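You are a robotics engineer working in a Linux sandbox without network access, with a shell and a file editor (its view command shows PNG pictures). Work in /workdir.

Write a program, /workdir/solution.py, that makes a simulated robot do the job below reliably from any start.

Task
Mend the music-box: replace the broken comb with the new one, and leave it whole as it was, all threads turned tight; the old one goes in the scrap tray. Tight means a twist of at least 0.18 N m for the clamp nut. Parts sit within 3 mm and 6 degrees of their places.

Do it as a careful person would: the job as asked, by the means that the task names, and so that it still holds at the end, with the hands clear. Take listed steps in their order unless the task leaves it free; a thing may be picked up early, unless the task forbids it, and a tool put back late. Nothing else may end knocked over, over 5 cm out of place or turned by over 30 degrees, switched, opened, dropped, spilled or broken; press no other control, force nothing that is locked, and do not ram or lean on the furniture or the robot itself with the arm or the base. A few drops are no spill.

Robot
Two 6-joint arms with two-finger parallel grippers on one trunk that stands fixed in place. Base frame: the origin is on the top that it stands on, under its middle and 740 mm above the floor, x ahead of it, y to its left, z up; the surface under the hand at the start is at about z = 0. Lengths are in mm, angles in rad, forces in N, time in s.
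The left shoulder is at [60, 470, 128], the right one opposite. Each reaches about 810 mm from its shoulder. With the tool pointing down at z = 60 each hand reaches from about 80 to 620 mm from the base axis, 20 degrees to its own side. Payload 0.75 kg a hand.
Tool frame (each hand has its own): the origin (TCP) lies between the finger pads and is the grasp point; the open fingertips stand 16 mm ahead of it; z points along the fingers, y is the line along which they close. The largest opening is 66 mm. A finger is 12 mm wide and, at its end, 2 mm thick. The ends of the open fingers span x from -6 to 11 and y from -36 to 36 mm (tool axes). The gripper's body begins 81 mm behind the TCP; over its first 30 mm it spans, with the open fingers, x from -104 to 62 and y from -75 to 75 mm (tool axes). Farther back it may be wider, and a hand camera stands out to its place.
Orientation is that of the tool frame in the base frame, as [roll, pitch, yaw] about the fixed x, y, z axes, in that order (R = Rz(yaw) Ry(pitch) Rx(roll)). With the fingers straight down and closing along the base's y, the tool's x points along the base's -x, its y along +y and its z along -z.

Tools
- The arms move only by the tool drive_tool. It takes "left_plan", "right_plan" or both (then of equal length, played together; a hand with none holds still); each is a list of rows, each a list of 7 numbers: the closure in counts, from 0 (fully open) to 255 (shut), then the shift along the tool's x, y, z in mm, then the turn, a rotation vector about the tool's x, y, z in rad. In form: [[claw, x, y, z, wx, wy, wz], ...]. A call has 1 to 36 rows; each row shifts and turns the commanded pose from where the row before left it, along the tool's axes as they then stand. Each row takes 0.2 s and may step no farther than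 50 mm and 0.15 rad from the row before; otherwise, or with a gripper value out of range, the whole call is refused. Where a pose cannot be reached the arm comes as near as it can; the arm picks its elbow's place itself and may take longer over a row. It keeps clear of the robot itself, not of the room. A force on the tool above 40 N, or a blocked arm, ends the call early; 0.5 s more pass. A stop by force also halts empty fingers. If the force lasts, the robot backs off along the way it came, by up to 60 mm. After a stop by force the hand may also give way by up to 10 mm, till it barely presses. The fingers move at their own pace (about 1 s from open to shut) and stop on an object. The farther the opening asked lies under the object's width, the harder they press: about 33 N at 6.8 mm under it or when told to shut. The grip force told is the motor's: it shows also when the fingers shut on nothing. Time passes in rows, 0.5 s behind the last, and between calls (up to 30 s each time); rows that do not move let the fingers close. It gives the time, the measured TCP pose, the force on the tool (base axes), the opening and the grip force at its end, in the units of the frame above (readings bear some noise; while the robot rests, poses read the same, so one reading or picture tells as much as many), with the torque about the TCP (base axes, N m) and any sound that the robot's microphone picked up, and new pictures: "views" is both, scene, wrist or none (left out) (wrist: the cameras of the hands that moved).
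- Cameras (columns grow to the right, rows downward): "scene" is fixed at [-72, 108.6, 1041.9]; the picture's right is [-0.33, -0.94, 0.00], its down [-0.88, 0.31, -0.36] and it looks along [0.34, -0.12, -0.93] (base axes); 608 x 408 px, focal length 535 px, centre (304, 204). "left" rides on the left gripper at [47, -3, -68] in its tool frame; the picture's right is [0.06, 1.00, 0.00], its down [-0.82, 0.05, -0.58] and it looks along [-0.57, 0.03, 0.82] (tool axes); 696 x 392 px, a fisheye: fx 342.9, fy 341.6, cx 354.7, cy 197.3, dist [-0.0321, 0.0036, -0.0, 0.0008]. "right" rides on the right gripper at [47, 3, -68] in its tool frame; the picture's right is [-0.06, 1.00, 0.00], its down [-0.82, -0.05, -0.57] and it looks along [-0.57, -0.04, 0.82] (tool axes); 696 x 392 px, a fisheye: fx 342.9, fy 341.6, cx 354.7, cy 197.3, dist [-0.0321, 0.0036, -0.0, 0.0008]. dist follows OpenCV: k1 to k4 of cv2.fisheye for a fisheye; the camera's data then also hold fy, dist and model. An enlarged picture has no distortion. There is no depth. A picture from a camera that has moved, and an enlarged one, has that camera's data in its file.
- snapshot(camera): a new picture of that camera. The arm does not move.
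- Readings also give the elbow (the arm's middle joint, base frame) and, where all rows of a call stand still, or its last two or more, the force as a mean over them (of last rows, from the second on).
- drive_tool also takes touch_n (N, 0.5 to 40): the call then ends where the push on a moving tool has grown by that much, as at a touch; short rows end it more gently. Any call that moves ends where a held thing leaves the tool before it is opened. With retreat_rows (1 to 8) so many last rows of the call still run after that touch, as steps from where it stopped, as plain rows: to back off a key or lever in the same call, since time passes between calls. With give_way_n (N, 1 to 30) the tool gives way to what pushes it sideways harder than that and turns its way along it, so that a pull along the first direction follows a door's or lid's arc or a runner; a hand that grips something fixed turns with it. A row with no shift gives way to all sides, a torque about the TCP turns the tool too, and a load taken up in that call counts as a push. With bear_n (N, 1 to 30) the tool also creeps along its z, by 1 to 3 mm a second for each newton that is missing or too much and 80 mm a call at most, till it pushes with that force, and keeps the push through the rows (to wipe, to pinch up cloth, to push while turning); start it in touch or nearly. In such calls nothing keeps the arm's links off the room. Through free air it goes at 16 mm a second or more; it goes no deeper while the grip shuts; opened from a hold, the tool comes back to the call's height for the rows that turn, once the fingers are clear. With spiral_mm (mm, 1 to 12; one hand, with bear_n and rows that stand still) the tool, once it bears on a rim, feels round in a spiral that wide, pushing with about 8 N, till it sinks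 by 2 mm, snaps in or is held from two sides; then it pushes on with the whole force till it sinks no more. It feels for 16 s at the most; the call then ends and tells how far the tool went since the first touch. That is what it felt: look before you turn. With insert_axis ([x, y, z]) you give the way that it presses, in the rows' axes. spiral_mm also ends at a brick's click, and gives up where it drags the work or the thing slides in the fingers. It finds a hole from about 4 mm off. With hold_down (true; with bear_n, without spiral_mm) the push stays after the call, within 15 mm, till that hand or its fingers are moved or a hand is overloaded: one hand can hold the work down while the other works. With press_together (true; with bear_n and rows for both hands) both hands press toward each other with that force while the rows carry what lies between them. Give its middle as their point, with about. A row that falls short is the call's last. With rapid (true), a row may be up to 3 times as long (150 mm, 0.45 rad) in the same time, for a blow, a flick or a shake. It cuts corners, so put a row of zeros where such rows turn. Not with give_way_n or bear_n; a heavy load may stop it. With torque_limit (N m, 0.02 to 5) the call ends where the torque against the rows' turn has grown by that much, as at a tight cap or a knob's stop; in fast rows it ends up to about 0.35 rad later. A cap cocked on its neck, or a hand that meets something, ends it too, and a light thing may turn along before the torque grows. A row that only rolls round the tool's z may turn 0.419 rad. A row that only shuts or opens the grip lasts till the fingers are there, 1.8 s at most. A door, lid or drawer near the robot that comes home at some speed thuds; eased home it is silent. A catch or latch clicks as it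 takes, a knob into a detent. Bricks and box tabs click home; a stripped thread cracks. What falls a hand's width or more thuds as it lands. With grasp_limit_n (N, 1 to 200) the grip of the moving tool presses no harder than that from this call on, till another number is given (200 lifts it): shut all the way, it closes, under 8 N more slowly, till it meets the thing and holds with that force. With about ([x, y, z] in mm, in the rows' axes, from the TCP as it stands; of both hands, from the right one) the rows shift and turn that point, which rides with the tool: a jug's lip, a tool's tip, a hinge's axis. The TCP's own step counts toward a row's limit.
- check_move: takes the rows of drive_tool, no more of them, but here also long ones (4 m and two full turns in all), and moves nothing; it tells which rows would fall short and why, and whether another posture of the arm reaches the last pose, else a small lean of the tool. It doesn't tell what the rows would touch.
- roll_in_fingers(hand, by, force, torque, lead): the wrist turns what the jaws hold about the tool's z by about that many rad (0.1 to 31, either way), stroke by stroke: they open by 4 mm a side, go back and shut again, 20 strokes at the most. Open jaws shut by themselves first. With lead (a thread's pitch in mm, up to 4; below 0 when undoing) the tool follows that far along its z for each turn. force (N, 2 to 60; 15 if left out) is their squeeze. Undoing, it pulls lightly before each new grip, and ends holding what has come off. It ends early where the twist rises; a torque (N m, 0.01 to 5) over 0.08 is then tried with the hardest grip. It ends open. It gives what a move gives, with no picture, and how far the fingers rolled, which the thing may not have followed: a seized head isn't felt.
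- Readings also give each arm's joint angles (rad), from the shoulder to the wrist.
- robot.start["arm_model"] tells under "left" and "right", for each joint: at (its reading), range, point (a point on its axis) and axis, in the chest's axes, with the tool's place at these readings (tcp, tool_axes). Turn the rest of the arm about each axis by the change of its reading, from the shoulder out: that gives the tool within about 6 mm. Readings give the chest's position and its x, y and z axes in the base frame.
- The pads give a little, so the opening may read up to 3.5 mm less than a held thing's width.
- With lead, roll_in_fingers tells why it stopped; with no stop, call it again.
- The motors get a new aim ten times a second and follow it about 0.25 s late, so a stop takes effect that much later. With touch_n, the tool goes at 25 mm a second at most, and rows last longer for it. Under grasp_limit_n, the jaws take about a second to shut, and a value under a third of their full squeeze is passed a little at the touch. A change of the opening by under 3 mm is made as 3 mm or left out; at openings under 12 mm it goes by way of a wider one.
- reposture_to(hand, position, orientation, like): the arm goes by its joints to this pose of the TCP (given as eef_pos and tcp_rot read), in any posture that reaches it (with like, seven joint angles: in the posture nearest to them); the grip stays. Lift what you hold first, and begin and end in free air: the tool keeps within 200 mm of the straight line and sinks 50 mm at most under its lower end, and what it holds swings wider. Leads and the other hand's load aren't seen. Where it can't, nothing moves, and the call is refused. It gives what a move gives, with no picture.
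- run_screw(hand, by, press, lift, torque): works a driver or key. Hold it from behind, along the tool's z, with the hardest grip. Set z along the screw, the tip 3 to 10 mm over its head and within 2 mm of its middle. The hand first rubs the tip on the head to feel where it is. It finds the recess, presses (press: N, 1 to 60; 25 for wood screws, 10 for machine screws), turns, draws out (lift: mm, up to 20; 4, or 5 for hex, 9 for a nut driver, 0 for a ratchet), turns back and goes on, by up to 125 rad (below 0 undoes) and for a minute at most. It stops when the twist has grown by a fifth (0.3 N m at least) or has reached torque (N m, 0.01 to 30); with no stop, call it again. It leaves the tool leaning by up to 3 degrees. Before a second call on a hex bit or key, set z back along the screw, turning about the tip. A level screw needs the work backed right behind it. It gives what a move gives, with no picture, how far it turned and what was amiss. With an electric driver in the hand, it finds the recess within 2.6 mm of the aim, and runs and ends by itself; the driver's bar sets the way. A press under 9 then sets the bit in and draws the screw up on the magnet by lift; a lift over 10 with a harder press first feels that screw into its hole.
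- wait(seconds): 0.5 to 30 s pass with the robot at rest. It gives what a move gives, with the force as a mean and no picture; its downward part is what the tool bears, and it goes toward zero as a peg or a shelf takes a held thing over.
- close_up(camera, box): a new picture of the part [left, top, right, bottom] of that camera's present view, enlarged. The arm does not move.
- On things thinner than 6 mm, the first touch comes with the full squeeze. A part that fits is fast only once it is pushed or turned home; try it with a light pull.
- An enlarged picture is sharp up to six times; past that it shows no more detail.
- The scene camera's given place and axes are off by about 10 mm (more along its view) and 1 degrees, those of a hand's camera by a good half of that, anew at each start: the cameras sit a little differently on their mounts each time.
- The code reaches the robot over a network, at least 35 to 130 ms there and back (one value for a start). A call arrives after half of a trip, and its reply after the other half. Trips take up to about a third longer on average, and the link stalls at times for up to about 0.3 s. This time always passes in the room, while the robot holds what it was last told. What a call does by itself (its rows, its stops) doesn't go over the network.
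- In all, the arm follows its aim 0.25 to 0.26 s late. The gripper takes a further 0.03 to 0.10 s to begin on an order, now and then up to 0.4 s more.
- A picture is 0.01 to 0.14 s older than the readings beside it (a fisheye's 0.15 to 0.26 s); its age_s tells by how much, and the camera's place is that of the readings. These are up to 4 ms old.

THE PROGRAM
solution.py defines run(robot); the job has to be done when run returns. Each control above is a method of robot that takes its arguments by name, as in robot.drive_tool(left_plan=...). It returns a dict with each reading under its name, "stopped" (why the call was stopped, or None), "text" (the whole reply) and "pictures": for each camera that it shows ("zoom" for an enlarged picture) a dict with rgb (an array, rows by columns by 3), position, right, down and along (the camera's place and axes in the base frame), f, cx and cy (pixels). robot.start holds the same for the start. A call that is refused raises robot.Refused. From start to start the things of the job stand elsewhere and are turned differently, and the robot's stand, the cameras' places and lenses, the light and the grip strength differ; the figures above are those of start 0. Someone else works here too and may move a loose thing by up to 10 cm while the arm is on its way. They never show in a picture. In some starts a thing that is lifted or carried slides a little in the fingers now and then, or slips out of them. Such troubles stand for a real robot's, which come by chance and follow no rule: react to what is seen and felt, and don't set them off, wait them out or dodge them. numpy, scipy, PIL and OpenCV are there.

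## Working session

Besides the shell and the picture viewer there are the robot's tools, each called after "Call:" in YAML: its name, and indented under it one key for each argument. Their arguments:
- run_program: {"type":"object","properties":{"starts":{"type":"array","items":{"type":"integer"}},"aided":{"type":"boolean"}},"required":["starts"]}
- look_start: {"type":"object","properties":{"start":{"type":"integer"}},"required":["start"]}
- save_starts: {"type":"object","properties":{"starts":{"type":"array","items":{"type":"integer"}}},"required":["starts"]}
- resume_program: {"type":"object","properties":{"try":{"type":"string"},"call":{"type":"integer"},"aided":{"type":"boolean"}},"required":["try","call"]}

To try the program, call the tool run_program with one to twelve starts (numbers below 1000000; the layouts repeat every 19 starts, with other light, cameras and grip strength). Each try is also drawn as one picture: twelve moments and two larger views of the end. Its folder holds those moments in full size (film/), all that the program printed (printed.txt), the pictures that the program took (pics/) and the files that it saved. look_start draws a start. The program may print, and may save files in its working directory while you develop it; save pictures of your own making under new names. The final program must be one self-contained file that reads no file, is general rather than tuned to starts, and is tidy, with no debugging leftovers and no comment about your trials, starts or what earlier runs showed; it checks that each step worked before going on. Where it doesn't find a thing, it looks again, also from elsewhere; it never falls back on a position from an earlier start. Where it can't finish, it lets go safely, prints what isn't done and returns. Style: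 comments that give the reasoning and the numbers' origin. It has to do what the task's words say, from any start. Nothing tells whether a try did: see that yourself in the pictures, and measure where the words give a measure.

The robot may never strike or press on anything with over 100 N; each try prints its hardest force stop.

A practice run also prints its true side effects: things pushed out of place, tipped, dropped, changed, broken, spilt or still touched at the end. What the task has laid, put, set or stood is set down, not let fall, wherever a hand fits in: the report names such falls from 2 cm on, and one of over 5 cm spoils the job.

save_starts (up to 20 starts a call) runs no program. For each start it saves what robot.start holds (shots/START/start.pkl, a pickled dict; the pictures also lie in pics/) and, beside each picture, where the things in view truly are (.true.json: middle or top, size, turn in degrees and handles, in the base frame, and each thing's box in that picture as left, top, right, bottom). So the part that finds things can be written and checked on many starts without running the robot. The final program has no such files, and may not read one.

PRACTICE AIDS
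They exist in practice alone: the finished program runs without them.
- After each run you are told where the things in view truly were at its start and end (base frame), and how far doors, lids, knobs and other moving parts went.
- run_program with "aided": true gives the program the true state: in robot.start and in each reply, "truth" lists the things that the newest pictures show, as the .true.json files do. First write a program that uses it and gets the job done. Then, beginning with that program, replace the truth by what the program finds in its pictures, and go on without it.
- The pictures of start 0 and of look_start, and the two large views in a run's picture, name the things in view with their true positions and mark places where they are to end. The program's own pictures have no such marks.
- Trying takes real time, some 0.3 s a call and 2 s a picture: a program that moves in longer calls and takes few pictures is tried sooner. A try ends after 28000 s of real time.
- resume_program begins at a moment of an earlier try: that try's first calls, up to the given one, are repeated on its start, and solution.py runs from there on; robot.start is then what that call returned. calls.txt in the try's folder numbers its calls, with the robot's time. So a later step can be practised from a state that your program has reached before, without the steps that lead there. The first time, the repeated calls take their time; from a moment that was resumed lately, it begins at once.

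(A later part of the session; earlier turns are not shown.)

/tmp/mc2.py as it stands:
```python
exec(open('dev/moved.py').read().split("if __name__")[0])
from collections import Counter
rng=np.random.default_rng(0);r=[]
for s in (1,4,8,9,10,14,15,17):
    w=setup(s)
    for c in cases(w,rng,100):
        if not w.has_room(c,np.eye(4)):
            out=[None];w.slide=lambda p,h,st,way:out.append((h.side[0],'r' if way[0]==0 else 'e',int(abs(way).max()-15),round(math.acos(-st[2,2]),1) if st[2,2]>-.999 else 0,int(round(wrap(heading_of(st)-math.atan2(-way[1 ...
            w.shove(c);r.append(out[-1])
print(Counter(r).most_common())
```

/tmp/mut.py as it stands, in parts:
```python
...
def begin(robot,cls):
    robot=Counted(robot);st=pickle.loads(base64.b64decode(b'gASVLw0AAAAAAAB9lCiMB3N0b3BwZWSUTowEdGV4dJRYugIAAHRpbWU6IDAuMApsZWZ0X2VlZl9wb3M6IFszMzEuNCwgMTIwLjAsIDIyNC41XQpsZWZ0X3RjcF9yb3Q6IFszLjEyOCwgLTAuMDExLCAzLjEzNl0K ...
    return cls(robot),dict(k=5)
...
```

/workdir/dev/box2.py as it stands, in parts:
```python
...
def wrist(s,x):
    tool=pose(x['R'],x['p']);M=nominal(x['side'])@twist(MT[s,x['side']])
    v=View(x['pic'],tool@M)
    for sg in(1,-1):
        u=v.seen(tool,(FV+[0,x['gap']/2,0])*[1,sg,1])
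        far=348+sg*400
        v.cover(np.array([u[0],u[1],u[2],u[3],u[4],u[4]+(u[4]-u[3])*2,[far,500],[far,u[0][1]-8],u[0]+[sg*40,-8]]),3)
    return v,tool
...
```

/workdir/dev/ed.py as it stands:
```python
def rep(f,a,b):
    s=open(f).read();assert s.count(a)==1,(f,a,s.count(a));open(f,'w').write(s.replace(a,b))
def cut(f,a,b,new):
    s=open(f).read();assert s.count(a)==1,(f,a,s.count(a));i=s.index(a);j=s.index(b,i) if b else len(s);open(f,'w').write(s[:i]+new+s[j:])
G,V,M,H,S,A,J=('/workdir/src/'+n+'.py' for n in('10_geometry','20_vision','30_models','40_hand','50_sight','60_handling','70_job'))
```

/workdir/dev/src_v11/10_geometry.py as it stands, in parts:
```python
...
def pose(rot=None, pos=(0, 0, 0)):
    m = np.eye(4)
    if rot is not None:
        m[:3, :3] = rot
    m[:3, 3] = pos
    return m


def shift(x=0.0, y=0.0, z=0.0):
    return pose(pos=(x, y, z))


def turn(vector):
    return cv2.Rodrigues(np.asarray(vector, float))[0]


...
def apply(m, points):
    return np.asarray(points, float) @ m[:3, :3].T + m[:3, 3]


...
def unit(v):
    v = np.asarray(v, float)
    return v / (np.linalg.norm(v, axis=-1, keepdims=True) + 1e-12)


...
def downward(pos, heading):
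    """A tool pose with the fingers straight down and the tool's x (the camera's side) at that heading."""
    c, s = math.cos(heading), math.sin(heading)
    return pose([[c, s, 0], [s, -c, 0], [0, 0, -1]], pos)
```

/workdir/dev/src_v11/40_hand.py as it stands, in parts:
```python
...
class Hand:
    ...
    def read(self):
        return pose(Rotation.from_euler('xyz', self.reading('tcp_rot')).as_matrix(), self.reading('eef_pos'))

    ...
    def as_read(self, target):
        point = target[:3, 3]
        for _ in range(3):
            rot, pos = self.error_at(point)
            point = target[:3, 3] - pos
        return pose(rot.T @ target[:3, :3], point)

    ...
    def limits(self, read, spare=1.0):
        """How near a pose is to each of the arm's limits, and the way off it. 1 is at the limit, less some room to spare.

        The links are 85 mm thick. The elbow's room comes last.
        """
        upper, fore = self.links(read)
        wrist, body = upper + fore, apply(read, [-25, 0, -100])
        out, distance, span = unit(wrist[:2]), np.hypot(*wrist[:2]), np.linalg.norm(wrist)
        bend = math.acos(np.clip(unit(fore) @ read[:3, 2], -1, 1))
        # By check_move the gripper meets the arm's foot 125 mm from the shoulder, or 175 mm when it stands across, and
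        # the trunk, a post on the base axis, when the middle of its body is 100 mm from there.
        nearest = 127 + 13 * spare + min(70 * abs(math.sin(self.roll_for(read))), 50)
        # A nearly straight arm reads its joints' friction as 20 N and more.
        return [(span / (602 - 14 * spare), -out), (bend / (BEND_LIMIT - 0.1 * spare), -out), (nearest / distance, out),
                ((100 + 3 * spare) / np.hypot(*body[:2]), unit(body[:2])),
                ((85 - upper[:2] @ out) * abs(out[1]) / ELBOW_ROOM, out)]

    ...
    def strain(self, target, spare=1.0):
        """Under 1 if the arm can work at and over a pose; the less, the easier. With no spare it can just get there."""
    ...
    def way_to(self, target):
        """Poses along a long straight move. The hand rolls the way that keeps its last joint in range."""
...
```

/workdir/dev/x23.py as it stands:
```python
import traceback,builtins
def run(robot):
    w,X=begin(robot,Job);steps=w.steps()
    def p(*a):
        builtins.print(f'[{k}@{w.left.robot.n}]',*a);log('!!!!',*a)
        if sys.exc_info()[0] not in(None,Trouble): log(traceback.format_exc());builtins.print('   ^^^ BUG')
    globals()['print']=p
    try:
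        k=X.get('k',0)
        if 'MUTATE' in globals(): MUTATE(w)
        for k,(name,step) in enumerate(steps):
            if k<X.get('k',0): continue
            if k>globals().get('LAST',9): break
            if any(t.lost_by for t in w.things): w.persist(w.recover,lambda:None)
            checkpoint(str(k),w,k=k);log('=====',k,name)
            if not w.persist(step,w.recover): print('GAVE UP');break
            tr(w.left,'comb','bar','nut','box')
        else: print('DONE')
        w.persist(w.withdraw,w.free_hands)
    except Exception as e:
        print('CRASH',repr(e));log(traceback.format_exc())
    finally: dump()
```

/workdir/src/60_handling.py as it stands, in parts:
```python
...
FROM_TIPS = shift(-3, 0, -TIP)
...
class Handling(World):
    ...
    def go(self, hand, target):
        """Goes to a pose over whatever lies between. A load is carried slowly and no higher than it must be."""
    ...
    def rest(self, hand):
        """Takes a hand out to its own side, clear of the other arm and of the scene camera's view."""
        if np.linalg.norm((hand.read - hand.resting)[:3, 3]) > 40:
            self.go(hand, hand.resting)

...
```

```bash
cd /workdir && cat src/70_job.py; ls runs | tail -8
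```

```text
# ---------------------------------------------------------------- the job

# The thread's pitch, and how far a nut travels on it.
PITCH, THREAD = 1.0, 6.0
# A stroke of the wrist runs from this roll to its opposite.
STROKE = 2.3
# The 0.18 N m asked for and a little more. The stop leaves out the wrist's friction and comes late, which adds 0.1 N m.
# The pads slip at 0.3 to 0.4 N m, and they then walk off the nut, so they must not be asked for more.
TIGHT = 0.21
ATTEMPTS = 12


class Job(Handling):

    def get_ready(self):
        """Finds everything before anything is taken apart."""
        for hand in self.hands:
            self.rest(hand)
        for hand in self.hands:
            if not hand.calibrated:
                hand.calibrate()
        for thing in (self.box, self.tray, self.new):
            if not thing.known:
                self.locate(thing)

    def way_to_nut(self, nut):
        ways = self.ways(nut, [nut.place, self.box.place @ nut.rest])
        if not ways:
            raise Trouble(f"the {nut.name} is out of the hands' reach")
        return ways[0]

    def regrip(self, hand, nut, roll):
        """Takes a new grip on a nut at that roll of the wrist."""
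        hand.open_to(nut.width + 12)
        hand.roll(roll - hand.roll_for(hand.read))
        off = (nut.place @ nut.grips[0] - hand.tool)[:3, 3]
        self.note(hand, 'regrip', nut, off)
        # Each stroke centres the hand on the nut, so only a drift in height has to be made up.
        if abs(off[2]) > 2:
            hand.nudge(z=0.55 * off[2])
        hand.open_to(0)
        if abs(hand.gap - nut.width) > 2.5:
            raise Trouble(f'the jaws shut to {hand.gap:.1f} mm on the {nut.name}')

    def stroke(self, hand, nut, roll, **options):
        """Turns a nut till the wrist is at that roll. Tells whether the torque stopped it."""
        start = hand.roll_for(hand.read)
        stopped = hand.roll(roll - start, rise=PITCH * (roll - start) / math.tau, **options)
        turned = hand.roll_for(hand.read) - start
        nut.local = shift(z=PITCH * turned / math.tau) @ nut.local
        self.note(hand, 'stroke', nut, np.r_[turned, nut.raised, hand.gap])
        if hand.gap < nut.width - 4 or stopped and 'torque' not in stopped:
            raise Trouble(f'the fingers have come off the {nut.name}')
        return bool(stopped)

    def comes_off(self, hand):
        """Pulls at a nut, with too little force to move the box. Friction alone reads as up to 9 N while the arm rises."""
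        start, told = hand.read[2, 3], hand.aim[2, 3]
        while hand.reading('force')[2] > -13 and hand.aim[2, 3] - told < 22:
            hand.nudge(z=2.5, step=1.25)
            self.note(hand, 'pull', self.box, np.r_[hand.read[2, 3] - start])
            if hand.read[2, 3] - start > 3.5:
                return True
        hand.nudge(z=hand.read[2, 3] - hand.aim[2, 3], step=3)
        return False

    def unscrew(self, hand, nut):
        """Turns a nut off its stud, and ends holding it."""
        hand.relax()
        for _ in range(15):
            self.regrip(hand, nut, -STROKE)
            if nut.raised < THREAD - 1:
                self.stroke(hand, nut, STROKE)
                continue
            # A nut that is pressed down sticks at the end of its thread.
            hand.nudge(z=3)
            self.stroke(hand, nut, STROKE, torque_limit=TIGHT)
            if nut.raised < THREAD + 0.3:
                hand.nudge(z=-3)
            elif self.comes_off(hand):
                nut.give(hand, inverse(nut.grips[0]))
                nut.as_gripped = nut.local
                self.lift(hand, 10)
                return
        raise Trouble(f'the {nut.name} does not come off')

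    def take_off(self, nut):
        if not nut.on_studs:
            # One that has fallen on the box or into the tray must not stay in the way.
            if nut.holder and np.linalg.norm((nut.place - self.box.place @ nut.rest)[:3, 3]) > 15:
                self.lay_aside(nut, [self.box.place @ nut.seat])
            return
        hand, grip = self.way_to_nut(nut)
        self.reach_for(hand, nut, grip)
        self.unscrew(hand, nut)

        def over_rest(height):
            return shift(z=height) @ self.box.place @ nut.rest @ inverse(nut.local)
        self.travel(hand, over_rest(50))
        self.line_up(hand, self.box, lambda: over_rest(12), lambda off: np.abs(off / [3, 3, 5, 0.03, 0.03, 0.3]).max())
        self.set_down(hand, self.box.place @ nut.rest, self.box)
        self.find(hand, nut)

    def take_off_bar(self):
        if self.bar.holder is self.box:
            self.lay_aside(self.bar, [self.box.place @ BAR_SEAT])

    def scrap(self):
        comb = self.old
        if comb.holder is not self.tray or tilt_of(comb.local) > 0.1:
            spots = [flat(0, 0, turned, TRAY_FLOOR) @ shift(0, 5) for turned in (0, math.pi)]
            hand, grip, place = self.bring(comb, [self.tray.place @ spot for spot in spots])
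            # The fingers need room at the end where they hold it.
            spot = inverse(self.tray.place) @ place @ shift(-7 * np.sign(grip[0, 3]))

            def over_tray(height):
                return shift(z=height) @ self.tray.place @ spot @ inverse(comb.local)
            self.travel(hand, over_tray(95) @ shift(45))
            self.line_up(hand, self.tray, lambda: over_tray(35), lambda off: np.abs(off / [4, 4, 8, 0.04, 0.04, 0.05]).max())
            self.set_down(hand, self.tray.place @ spot, self.tray)
            self.find(hand, comb)

    def hole_miss(self, part, seat):
        """How far the worse of a held part's holes is from where it would be on that seat."""
        holes = apply(inverse(part.seat), stud_points(part.seat[2, 3]))
        if isinstance(part, Nut):
            holes = np.zeros((1, 3))
        miss = apply(inverse(self.box.place) @ part.place, holes) - apply(seat, holes)
        self.note(part.holder, 'holes', part, miss.ravel())
        return np.linalg.norm(miss[:, :2], axis=1).max()

    def hold_over_studs(self, hand, part, seat):
        def hover():
            return self.box.place @ shift(z=STUD_TOP + 5 - seat[2, 3]) @ seat @ inverse(part.local)
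        self.line_up(hand, self.box, hover, lambda off: max(self.hole_miss(part, seat) / 0.7, abs(off[2]) / 2.5))

    def thread_on(self, hand, part):
        """Lowers the held comb or bar over the studs onto its seat.

        The holes leave half a millimetre, and the pictures can be off by one more. What sight leaves over is found by feel.
        """
        height = part.seat[2, 3]

        def gets_down():
            if height + 3.5 < self.foot(hand) < STUD_TOP - 4:
                # It is on the studs, and only rubs.
                self.lower(hand, height - 4, height + 8)
            # To be this low beside the studs, it would have to be 14 mm off. With the load in the way, the box's
            # height can be seen 6 mm wrong.
            self.see(hand, self.box)
            return self.hole_miss(part, part.seat) < 7 and part.place[2, 3] < height + 8

        for _ in range(3):
            self.hold_over_studs(hand, part, part.seat)
            self.lower(hand, height - 4, STUD_TOP + 1.5)
            if gets_down():
                return
            hand.feel_down()
            if gets_down():
                return
            self.lift(hand, STUD_TOP + 8 - self.foot(hand))
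        raise Trouble(f'the {part.name} does not go onto the studs')

    def mount(self, part):
        if not part.seated:
            hand, grip, seat = self.bring(part, [self.box.place @ part.seat])
            self.travel(hand, shift(z=96 - seat[2, 3]) @ seat @ inverse(part.local) @ shift(120 - abs(grip[0, 3])))
            self.thread_on(hand, part)
            part.give(self.box, part.seat)
            self.let_go(hand, part)
            self.find(hand, part)
        if not part.seated:
            raise Trouble(f'the {part.name} is not right down on its seat')

    def start_thread(self, hand, nut):
        """Sets the held nut on its stud and gives it a first turn. The jaws stay shut till a pull shows that it has caught.

        The stud's tip finds the hole from 2 mm off. A miss is most likely along the camera's view, the box's y.
        """
        for aside in ((0, 0), (0, 1.2), (0, -1.2), (0, 0), (1.2, 0), (-1.2, 0)):
            self.hold_over_studs(hand, nut, shift(*aside) @ nut.seat)
            if not nut.shows:
                raise Trouble(f'the {nut.name} has gone askew in the fingers')
            self.lower(hand, nut.seat[2, 3] + THREAD - 4, STUD_TOP + 1.5)
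            # A nut that stands on the stud's tip is 2 mm higher than one that has gone on. Pressing would cock it.
            self.see(hand, self.box)
            self.note(hand, 'touch', nut, (inverse(self.box.place @ nut.seat) @ nut.place)[:3, 3])
            if nut.place[2, 3] > nut.seat[2, 3] + THREAD + 1.7:
                hand.nudge(z=8)
                continue
            hand.nudge(z=-2)
            angle = max(-1.5, 0.1 - ROLL_LIMIT - hand.roll_for(hand.read))
            hand.roll(angle, step=0.2, torque_limit=TIGHT)
            self.check_hold(hand)
            if not self.comes_off(hand):
                nut.give(self.box, shift(z=THREAD + PITCH * angle / math.tau) @ nut.seat)
                return
            hand.nudge(z=6)
            hand.roll(-angle)
        raise Trouble(f'the {nut.name} does not catch on its thread')

    def screw_down(self, hand, nut):
        """Turns a nut in till the torque stops the hand."""
        for _ in range(12):
            self.regrip(hand, nut, STROKE)
            # A stop comes a quarter of a second late, so the last turn is made slowly.
            if self.stroke(hand, nut, -STROKE, step=0.15 if nut.raised < 1.6 else 0.35, torque_limit=TIGHT):
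                return
        raise Trouble(f'the {nut.name} does not get tight')

    def screw_on(self, nut):
        if nut.on_studs:
            hand, grip = self.way_to_nut(nut)
        else:
            self.stand_up(nut)
            hand, grip, seat = self.bring(nut, [self.box.place @ nut.seat])
            self.travel(hand, shift(z=28) @ seat @ inverse(nut.local))
            self.start_thread(hand, nut)
            self.screw_down(hand, nut)
            self.let_go(hand, nut)
        # It is tight if it is seen on its seat, and a new, well centred grip meets the torque at once.
        for _ in range(4):
            self.travel(hand, shift(z=25) @ nut.place @ grip)
            self.reach_for(hand, nut, grip)
            seated = nut.seated
            hand.open_to(0)
            stopped = self.stroke(hand, nut, hand.roll_for(hand.read) - 0.7, step=0.06, torque_limit=TIGHT)
            if not stopped:
                self.screw_down(hand, nut)
            self.let_go(hand, nut)
            if stopped and seated:
                return
        raise Trouble(f'the {nut.name} does not go down to the bar')

    def steps(self):
        return [('find the box, the tray and the new comb', self.get_ready),
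                *[(f'take off the {nut.name}', functools.partial(self.take_off, nut)) for nut in self.nuts],
                ('take off the clamp bar', self.take_off_bar),
                ('put the broken comb in the scrap tray', self.scrap),
                ('fit the new comb', functools.partial(self.mount, self.new)),
                ('put back the clamp bar', functools.partial(self.mount, self.bar)),
                *[(f'tighten the {nut.name}', functools.partial(self.screw_on, nut)) for nut in self.nuts[::-1]]]

    def persist(self, step, recover):
        """A step starts from what is known of the things, so after a mishap it can be tried anew. Tells whether it got done."""
        for attempt in range(ATTEMPTS):
            try:
                if attempt:
                    recover()
                step()
                return True
            except Exception as trouble:
                # A refused call, or sums that fail on an odd picture, are mishaps like any other.
                print(f'Trouble: {trouble}.')
        return False

    def withdraw(self):
        """Leaves the hands empty and clear of the work."""
        self.free_hands()
        for hand in self.hands:
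            self.rest(hand)


def run(robot):
    job = Job(robot)
    to_do = job.steps()
    while to_do and job.persist(to_do[0][1], job.recover):
        to_do.pop(0)
    job.persist(job.withdraw, job.free_hands)
    print('Not done: ' + '; '.join(name for name, _ in to_do) + '.' if to_do else 'The music-box is mended.')
072_start147
072_start148
072_start149
072_start150
072_start151
072_start152
072_start153
074_start150
```

```bash
cd /workdir && grep -l check_move dev/*.py; grep -n -B3 -A12 check_move $(grep -l check_move dev/x*.py | tail -1) | head -80; tail -30 runs/074_start150/printed.txt | cut -c1-200
```

```text
dev/x17.py
dev/x21.py
7-        for r in (150,130,120,110,100,90,80,70):
8-            t=downward([r*math.cos(1.),r*math.sin(1.),25],1.+math.radians(hd))
9-            rows=h.rows([h.as_read(p) for p in h.way_to(shift(z=100)@t)[::4]+[shift(z=100)@t,t]],400,1.)
10:            x=robot.check_move(left_plan=rows)['text']
11-            out.append(f"{r}:{'body' if 'body' in x else 'short' if 'short' in x else 'ok'}({h.strain(t):.2f})")
12-        print(hd,*out)
13-    print(x)
[5@126] Trouble: there is no room to put the new comb down.
[5@242] Trouble: there is no room to put the new comb down.
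[5@355] Trouble: there is no room to put the new comb down.
[5@468] Trouble: there is no room to put the new comb down.
[5@581] Trouble: there is no room to put the new comb down.
[5@694] Trouble: there is no room to put the new comb down.
[5@807] Trouble: there is no room to put the new comb down.
[5@920] Trouble: there is no room to put the new comb down.
[5@1033] Trouble: there is no room to put the new comb down.
```

```bash
cd /workdir && cat src/50_sight.py
```

```text
# ---------------------------------------------------------------- keeping track of the things

class Trouble(Exception):
    """A step did not work out."""


# The part of the table that the arms serve, as its middle and its reach along x and y.
TABLE_MIDDLE, TABLE_REACH = np.array([260.0, 0.0, 0.0]), (260, 520)
# Right fits find 60 to 95 % of a thing's edges, wrong ones under half. Glare and shade can cost a right one more,
# so less will do where the thing shows just where it was expected.
SURE, LIKELY = 0.55, 0.4
WIDE = (8, 6, 4, 3, 2, 1.5)


def laid_flat(place, height):
    return flat(*place[:2, 3], heading_of(place), height)


def facing_as_before(thing, place):
    """A flat nut looks the same all round, and the bar from both ends. They keep the heading nearest to their last."""
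    turned = wrap(heading_of(thing.place) - heading_of(place))
    if not thing.swing:
        return place @ flat(0, 0, turned)
    return place @ flat(0, 0, math.pi) if isinstance(thing, Bar) and abs(turned) > math.pi / 2 else place


class World:
    """What is known of the things, and the ways to look at them."""

    def __init__(self, robot):
        readings = dict(robot.start)
        self.hands = [Hand(robot, side, readings) for side in ('left', 'right')]
        self.box, self.tray = Box(), Tray()
        self.old, self.new = Comb('broken comb', 'rust', LESS_RED | DARKER), Comb('new comb', 'steel', WARMER | DARKER)
        self.bar, self.nuts = Bar(), [Nut(-1), Nut(1)]
        self.things = [self.box, self.tray, self.old, self.new, self.bar, *self.nuts]
        for part in (self.old, self.bar, *self.nuts):
            part.give(self.box, part.seat)
        # Where each hand last saw the box.
        self.box_for = {}

    def model(self, thing):
        return model_of(thing, self.things)

    def load(self, hand):
        return next((thing for thing in self.things if thing.holder is hand), None)

    def check_hold(self, hand):
        part = self.load(hand)
        if part and hand.gap < part.width - 6:
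            part.give(None)
            part.lost_by = hand
            raise Trouble(f'the {part.name} has slipped out of the {hand.side} hand')

    def sweep(self, view, thing, centre, reach, headings, step, doubt):
        """Fits of a thing at the likeliest places in a wide area, best first."""
        sightings = [(view, self.model(thing))]
        starts = scan(*sightings[0], centre, reach, headings, step, most=6)
        # A wrist that is tilted against its readings shows a tall thing askew, so edges are also sought farther off.
        fits = [best_of(fit(sightings, start, doubt, first + WIDE) for first in ((), (16, 12))) for _, start in starts]
        return sorted(fits, key=lambda f: -f.score)

    def without_others(self, view, thing):
        """Masks the other things on the table, whose many edges could pass for this one's."""
        for other in self.things:
            if other is not thing and other.known and other.holder is None:
                view = view.without(other.place, other.bulk)
        return view

    def may_be(self, view, thing, fitted):
        """The round feet of the trunk and the arms could pass for a nut, and so could the leaflet's pictures, beyond the work."""
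        at = fitted.place[:3, 3]
        return (fitted.score > LIKELY and thing.has_its_colour(view, fitted.place)
                and np.hypot(*at[:2]) > 60 and min(hand.distance(at) for hand in self.hands) > 110 and at[0] < 470)

    def hints(self, thing):
        """Where on the table the scene camera may be showing a thing, best first. These places are some 20 mm off."""
        view = self.without_others(View(self.hands[0].call('snapshot', camera='scene')['pictures']['scene']), thing)
        fits = []
        for posture in thing.postures:
            thing.lie(posture)
            headings = np.radians(range(0, 360 if thing.swing else 1, max(thing.stride, 6)))
            fits += self.sweep(view, thing, TABLE_MIDDLE, TABLE_REACH, headings, 3.0, [20, 20, 8, 0.015, 0.015, 0.1])
        places = []
        for f in sorted(fits, key=lambda f: -f.score):
            if self.may_be(view, thing, f) and all(apart(f.place, other) > 15 for other in places):
                places.append(laid_flat(f.place, 0))
        return places

    def fit_around(self, view, thing, guess, doubt, reach, pivot=(0, 0, 0)):
        """The best fit from the last known place, or from the likeliest places within reach of it."""
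        reaches = WIDE
        if isinstance(thing, Nut) and np.linalg.norm(view.eye(thing.place)) < 130:
            # This close a nut's knurls are 3 px deep, and its rim is their mean.
            view, reaches = view.copy().smooth(2.0), (8, 6, 5, 5)
        sightings = [(view, self.model(thing))]
        step = max(1.0, max(reach) / 6)
        starts = [start for _, start in search(*sightings[0], thing.place, lattice(reach, [step] * 3), span=2.5, most=2)]
        return best_of(fit(sightings, guess, doubt, reaches, start, pivot) for start in [thing.place, *starts])

    def fit_leaning(self, view, comb):
        """In a picture, a comb's lean and its distance easily pass for each other. So fits are begun at several of each."""
        last, back = comb.local, shift(0, COMB_HOLE_Y, COMB_BACK[5])
        middle = comb.place @ back
        sight = unit((middle - view.camera)[:3, 3])
        fits = []
        for depth, lean in itertools.product((-10, 0, 10, 20), (0, -0.35)):
            comb.place = shift(*depth * sight) @ laid_flat(middle, middle[2, 3]) @ twist([0, 0, 0, lean, 0, 0]) @ inverse(back)
            # What the box hides of it is worked out anew for the second, finer fit.
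            for reaches in (WIDE, WIDE[3:]):
                fitted = fit([(view, self.model(comb))], comb.place, [5, 5, 5, 0.1, 0.1, 0.05], reaches)
                comb.place = fitted.place
            fits.append(fitted)
        comb.local = last
        return best_of(fits)

    def look(self, hand):
        """A picture from a hand's camera, with the fingers and their load masked. Measures how the load sits in them."""
        whole = hand.look()
        view, part = hand.without_fingers(whole), self.load(hand)
        if part is None:
            return view
        self.check_hold(hand)
        # A nut stands out in front of the fingers.
        shown = whole if isinstance(part, Nut) else view
        guess, pivot = hand.tool @ part.as_gripped, apply(inverse(part.local), [0, 0, TIP - 5])
        best = self.fit_around(shown, part, guess, part.play, (0, 0, 0), pivot)
        if best.score < SURE + 0.1:
            slid = self.fit_around(shown, part, part.place, part.play + part.slide, (6, 6, 6), pivot)
            if slid.score > max(best.score + 0.1, LIKELY):
                best, part.as_gripped = slid, inverse(hand.tool) @ slid.place
        self.note(hand, 'held', part, best)
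        part.shows = best.score > LIKELY
        if part.shows:
            part.place = best.place
        return view.without(part.place, [shrunk(block, -1.5) for block in part.blocks])

    def see(self, hand, thing):
        """Measures where a thing is in a new picture from that hand. Tells whether it was found."""
        view = self.look(hand)
        if thing.holder is None:
            return self.see_standing(hand, thing, view)
        return self.see_standing(hand, thing.holder, view) and self.see_resting(thing, view)

    def see_resting(self, part, view):
        """Fits a part on the box or in the tray."""
        level = tilt_of(part.local) < 0.01
        if part.on_studs and tilt_of(part.local) < 0.1:
            # The studs leave it half a millimetre of play, but it may be stuck anywhere up their length.
            tilt = 0.002 if isinstance(part, Nut) else 0.03
            guess = self.box.place @ shift(z=part.raised) @ part.seat
            best = self.fit_around(view, part, guess, [0.3, 0.3, 4, tilt, tilt, 0.007], (0, 0, 12))
        else:
            doubt = [3, 3, 0.1, 0.002, 0.002, 0.05] if level else [3, 3, 2, 0.04, 0.04, 0.05]
            best = self.fit_around(view, part, part.place, doubt, (12, 12, 0))
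            if isinstance(part, Comb) and not level:
                other = self.fit_leaning(view, part)
                best = other if other.score > best.score + 0.03 and other.count > best.count + 4 else best
        self.note(part.holder.seen_by, 'part', part, best)
        if best.score < LIKELY:
            return False
        height = part.local[2, 3]
        part.place = facing_as_before(part, best.place)
        if part.seated or level and not part.on_studs:
            part.local = laid_flat(part.local, part.seat[2, 3] if part.seated else height)
        return True

    def see_standing(self, hand, thing, view):
        """Fits a thing on the table, first where it is expected and then all round there.

        It stands level and at a known height, which tells the readings' error in tilt and height.
        """
        if thing is self.box and thing.seen_by and hand in self.box_for and apart(self.box_for[hand], thing.place) < 35:
            # The two arms' readings disagree by up to 25 mm, so each hand goes by its own last sighting.
            thing.place = self.box_for[hand]
        guess = thing.place
        far, askew = hand.doubt()
        if isinstance(thing, Nut):
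            # It is too small to tell a tilt.
            askew = 0.004
        best, needed = Fit(guess), SURE
        if hand.anchored_at is not None:
            pivot = apply(inverse(guess), hand.tool[:3, 3])
            doubt = [far] * 3 + [askew, askew, askew + (0.05 if thing.posture == 1 else 0.01)]
            best = self.fit_around(view, thing, guess, doubt, [2 * far, 2 * far, far], pivot)
            if thing.seen_by is hand and np.linalg.norm(apply(best.place, pivot) - hand.tool[:3, 3]) < 2 * far:
                needed = LIKELY
        if best.score < SURE + 0.1 or thing.seen_by is not hand:
            wide = self.sweep(view, thing, guess[:3, 3], 130, thing.headings(), 3.0, [20, 20, 12, askew, askew, 0.1])[0]
            # A corner or two can be fitted in many ways, so it takes a good part of a thing to show that it has moved.
            part_seen = wide.count / len(self.model(thing)(view.eye(wide.place)))
            if wide.score > max(best.score + 0.03, SURE) and wide.score * part_seen > 0.22:
                best = wide
        self.note(hand, 'see', thing, best)
        # Its long edges alone fit anywhere along the box.
        if best.score < needed or tilt_of(best.place) > 0.2 or thing is self.box and best.spread[:3].max() > 2.5:
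            return False
        seen = facing_as_before(thing, best.place)
        rot, turned = levelling(seen), wrap(heading_of(guess) - heading_of(seen))
        if hand.anchored_at is None and abs(turned) < 0.15:
            # The scene camera's headings are good to a degree or two, better than those of a wrist.
            rot = turn([0, 0, turned]) @ rot
        tcp = hand.tool[:3, 3]
        known = shift(*tcp) @ pose(rot) @ shift(*-tcp) @ seen
        if abs(known[2, 3] - guess[2, 3]) > 2 * far + 6:
            return False
        known[2, 3] = guess[2, 3]
        hand.anchor(seen, known)
        view.camera = hand.tool @ hand.mount
        thing.place, thing.seen_by = known, hand
        if thing is self.box:
            self.box_for[hand] = known
        return True
```

```bash
cd /workdir && cat dev/x21.py; cat dev/build.sh; cat dev/cold.py; grep -l "would meet" runs/*/printed.txt | head -3; grep -h -A4 "check_move" runs/0[3-4]*/calls.txt | head -5 | cut -c1-300
```

```text
def run(robot):
    w,X=begin(robot,Job);h=w.left
    w.rest(w.right)
    w.go(h,downward([120,200,150],math.pi))
    for hd in (0,45,90,135,180,225):
        out=[]
        for r in (150,130,120,110,100,90,80,70):
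            t=downward([r*math.cos(1.),r*math.sin(1.),25],1.+math.radians(hd))
            rows=h.rows([h.as_read(p) for p in h.way_to(shift(z=100)@t)[::4]+[shift(z=100)@t,t]],400,1.)
            x=robot.check_move(left_plan=rows)['text']
            out.append(f"{r}:{'body' if 'body' in x else 'short' if 'short' in x else 'ok'}({h.strain(t):.2f})")
        print(hd,*out)
    print(x)
#!/bin/sh
# build.sh            -> real program;  build.sh dev/xN.py -> library + experiment
cd /workdir
if [ -z "$1" ]; then cat src/*.py | grep -v '^ *self\.note(' > solution.py; else cat src/*.py dev/xlib.py "$@" > solution.py; fi
python -m py_compile solution.py
# cold.py START STEP LAST 'python that sets the things' : resume build without a checkpoint (for real-build runs)
import sys,pickle,base64,subprocess
st=pickle.load(open(f'shots/{sys.argv[1]}/start.pkl','rb'));st.pop('pictures')
open('/tmp/mut.py','w').write(f'''
import base64
def begin(robot,cls):
    robot=Counted(robot);st=pickle.loads(base64.b64decode({base64.b64encode(pickle.dumps(st))!r}));st.update(robot.start);robot.start=st
    return cls(robot),dict(k={sys.argv[2]})
def F(x,y,d): return flat(x,y,math.radians(d))
def MUTATE(w):
    for h in w.hands: h.calibrate()
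    {sys.argv[4]}
LAST={sys.argv[3]}
''')
subprocess.run(['sh','dev/build.sh','dev/x23.py','/tmp/mut.py'])
runs/031_start0/printed.txt
runs/035_start12/printed.txt
3 5.9 s check_move
4 6.0 s check_move
5 6.1 s check_move
6 6.2 s check_move
7 6.3 s check_move
```

```bash
cd /workdir && cat > dev/x29.py <<'EOF'
def run(robot):
    w,X=begin(robot,Job);h=w.hands[1]
    for a in w.hands: w.rest(a)
    w.go(h,downward([260,-300,150],math.pi))
    for b in (0.9,):
      for sl in (0,0.2,0.4,0.6):
        for roll in (0,45,-45,90,-90,135,-135,165,-165):
            out=[];mine=None
            for d in range(200,60,-10):
                at=np.r_[h.shoulder+d*np.array([math.cos(b),math.sin(b)]),3]
                t=shift(*at)@pose(turn(sl*unit(np.cross([0,0,1],at-[*h.shoulder,0]))))@downward([0,0,0],b+math.pi+math.radians(roll))@FROM_TIPS
                rows=h.rows([h.as_read(p) for p in h.way_to(shift(z=60)@t)[::4]+[shift(z=60)@t,t]],400,1.)
                x=robot.check_move(right_plan=rows)
                bad='body' in x['text'] or 'short' in x['text']
                if h.strain(t,0.5)<1: mine=d
                if bad and not out: out=[d+10,'body' if 'body' in x['text'] else 'short'];xb=x
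            print(sl,roll,out,'mine',mine)
    print({k:v for k,v in xb.items() if k!='pictures'})
    print(robot.check_move(right_plan=[[0,0,0,5,0,0,0]])['text'])
EOF
sh dev/build.sh dev/x29.py
```

```text
(no output)
```

Call:
run_program:
  starts: [17]
  aided: true

```text
start 17: the program ran to its end; ended at 57 s after 508 calls; force stops 0; side effects: none; picture: runs/075_start17/film.png
truly, at the start (base frame, mm): musical box middle [247.0, -10.0, 40.0], turned -89.0 degrees; new comb middle [246.0, -274.0, 5.0], turned 30.0 degrees; clamp bar middle [211.0, -10.0, 56.0], turned -89.0 degrees; clamp nut middle [210.0, 32.0, 67.0], turned -89.0 degrees; clamp nut middle [212.0, -52.0, 67.0], turned -89.0 degrees; broken comb middle [232.0, -10.0, 47.0], turned -89.0 degrees; scrap tray inside top [195.0, 287.0, 4.0], turned -118.0 degrees; leaflet middle [481.0, -50.0, 133.0], turned -91.0 degrees; scrap tray middle [195.0, 287.0, 13.0], turned -118.0 degrees
truly, at the end (base frame, mm): musical box middle [247.0, -10.0, 40.0], turned -89.0 degrees; new comb middle [246.0, -274.0, 5.0], turned 30.0 degrees; clamp bar middle [211.0, -10.0, 56.0], turned -89.0 degrees; clamp nut middle [210.0, 32.0, 67.0], turned -89.0 degrees; clamp nut middle [212.0, -52.0, 67.0], turned -89.0 degrees; broken comb middle [232.0, -10.0, 47.0], turned -89.0 degrees; scrap tray inside top [195.0, 287.0, 4.0], turned -118.0 degrees; leaflet middle [481.0, -50.0, 133.0], turned -91.0 degrees; scrap tray middle [195.0, 287.0, 13.0], turned -118.0 degrees

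0 -135 [180, 'body'] mine 190
0 165 [160, 'body'] mine 160
0 -165 [160, 'body'] mine 160
0.2 0 [130, 'body'] mine 100
0.2 45 [160, 'body'] mine 150
0.2 -45 [170, 'body'] mine 150
0.2 90 [170, 'body'] mine 150
0.2 -90 [170, 'body'] mine 150
0.2 135 [170, 'body'] mine 150
0.2 -135 [160, 'body'] mine 150
0.2 165 [140, 'body'] mine 120
0.2 -165 [130, 'body'] mine 120
0.4 0 [120, 'body'] mine 70
0.4 45 [140, 'body'] mine 110
0.4 -45 [150, 'body'] mine 110
0.4 90 [150, 'body'] mine 110
0.4 -90 [150, 'body'] mine 110
0.4 135 [150, 'body'] mine 110
0.4 -135 [140, 'body'] mine 110
0.4 165 [130, 'body'] mine 80
0.4 -165 [120, 'body'] mine 80
0.6 0 [120, 'body'] mine 70
0.6 45 [140, 'body'] mine 70
0.6 -45 [150, 'body'] mine 70
0.6 90 [150, 'body'] mine 70
0.6 -90 [150, 'body'] mine 70
0.6 135 [150, 'body'] mine 80
0.6 -135 [140, 'body'] mine 80
0.6 165 [130, 'body'] mine 70
0.6 -165 [120, 'body'] mine 70
{'stopped': None, 'text': "right hand would fall short: row 6, 7 (row 6: the arm would meet the robot's body; short by 14.0 mm and 0.157 rad; another posture of the arm reaches the last pose)", 'right hand would fall short': "row 6, 7 (row 6: the arm would meet the robot's body; short by 14.0 mm and 0.157 rad; another posture of the arm reaches the last pose)", 'truth': [{'name': 'musical box', 'centre': [247.0, -10.0, 40.0], 'size': [300.0, 160.0, 80.0], 'yaw': -89.0, 'tilt': 0, 'foot_top_z': [0.0, 80.0]}, {'name': 'new comb', 'centre': [246.0, -274.0, 5.0], 'size': [120.0, 68.0, 10.0], 'yaw': 30.0, 'tilt': 0, 'foot_top_z': [0.0, 10.0]}, {'name': 'clamp bar', 'centre': [211.0, -10.0, 56.0], 'size': [120.0, 22.0, 8.0], 'yaw': -89.0, 'tilt': 0, 'foot_top_z': [52.0, 60.0]}, {'name': 'clamp nut', 'centre': [210.0, 32.0, 67.0], 'size': [25.0, 25.0, 14.0], 'yaw': -89.0, 'tilt': 0, 'foot_top_z':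 [60.0, 74.0]}, {'name': 'clamp nut', 'centre': [212.0, -52.0, 67.0], 'size': [25.0, 25.0, 14.0], 'yaw': -89.0, 'tilt': 0, 'foot_top_z': [60.0, 74.0]}, {'name': 'broken comb', 'centre': [232.0, -10.0, 47.0], 'size': [120.0, 68.0, 10.0], 'yaw': -89.0, 'tilt': 0, 'foot_top_z': [42.0, 52.0]}, {'name': 'scrap tray inside', 'top': [195.0, 287.0, 4.0], 'size': [168.0, 118.0], 'yaw': -118.0}, {'name': 'leaflet', 'centre': [481.0, -50.0, 133.0], 'size': [420.0, 193.0, 265.0], 'yaw': -91.0, 'tilt': 0, 'foot_top_z': [0.0, 265.0]}, {'name': 'scrap tray', 'centre': [195.0, 287.0, 13.0], 'size': [180.0, 130.0, 25.0], 'yaw': -118.0, 'tilt': 0, 'foot_top_z': [0.0, 25.0]}]}
every row is in reach
```

```bash
cd /workdir && head -9 runs/075_start17/printed.txt | cut -c1-80
```

```text
0 0 [140, 'body'] mine 140
0 45 [170, 'body'] mine 190
0 -45 [180, 'body'] mine 190
0 90 [180, 'body'] mine 190
0 -90 [180, 'body'] mine 190
0 135 [180, 'body'] mine 190
0 -135 [180, 'body'] mine 190
0 165 [160, 'body'] mine 160
0 -165 [160, 'body'] mine 160
```

```bash
cd /workdir && python - <<'EOF'
exec(open('dev/ed.py').read())
rep(H,'''        out, distance, span = unit(wrist[:2]), np.hypot(*wrist[:2]), np.linalg.norm(wrist)
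''','''        out, span = unit(wrist[:2]), np.linalg.norm(wrist)
        distance = min(np.hypot(*wrist[:2]), self.distance(apply(read, [0, 0, -40])))
''')
EOF
sh dev/build.sh && time python /tmp/mc2.py
```

```text
[(None, 18), (('r', 'e', 30, 0.4, 0), 14), (('r', 'r', 30, 0, 0), 12), (('r', 'r', 30, 0, 1), 11), (('r', 'r', 60, 0, 3), 10), (('r', 'r', 60, 0, 0), 7), (('r', 'r', 30, 0.4, 0), 6), (('r', 'e', 60, 0.4, 1), 5), (('r', 'r', 90, 0, 3), 5), (('r', 'r', 30, 0, 3), 5), (('r', 'e', 30, 0, 2), 3), (('r', 'e', 30, 0, 1), 3), (('r', 'e', 30, 0, 3), 3), (('r', 'r', 60, 0, 1), 2), (('r', 'e', 30, 0.4, 3), 2), (('r', 'r', 90, 0, 0), 2), (('r', 'e', 60, 0.4, 3), 1), (('r', 'e', 30, 0.4, 1), 1), (('r', 'r', 120, 0, 0), 1), (('r', 'r', 120, 0, 3), 1)]
real	0m12.314s
user	0m12.443s
sys	0m0.050s
```

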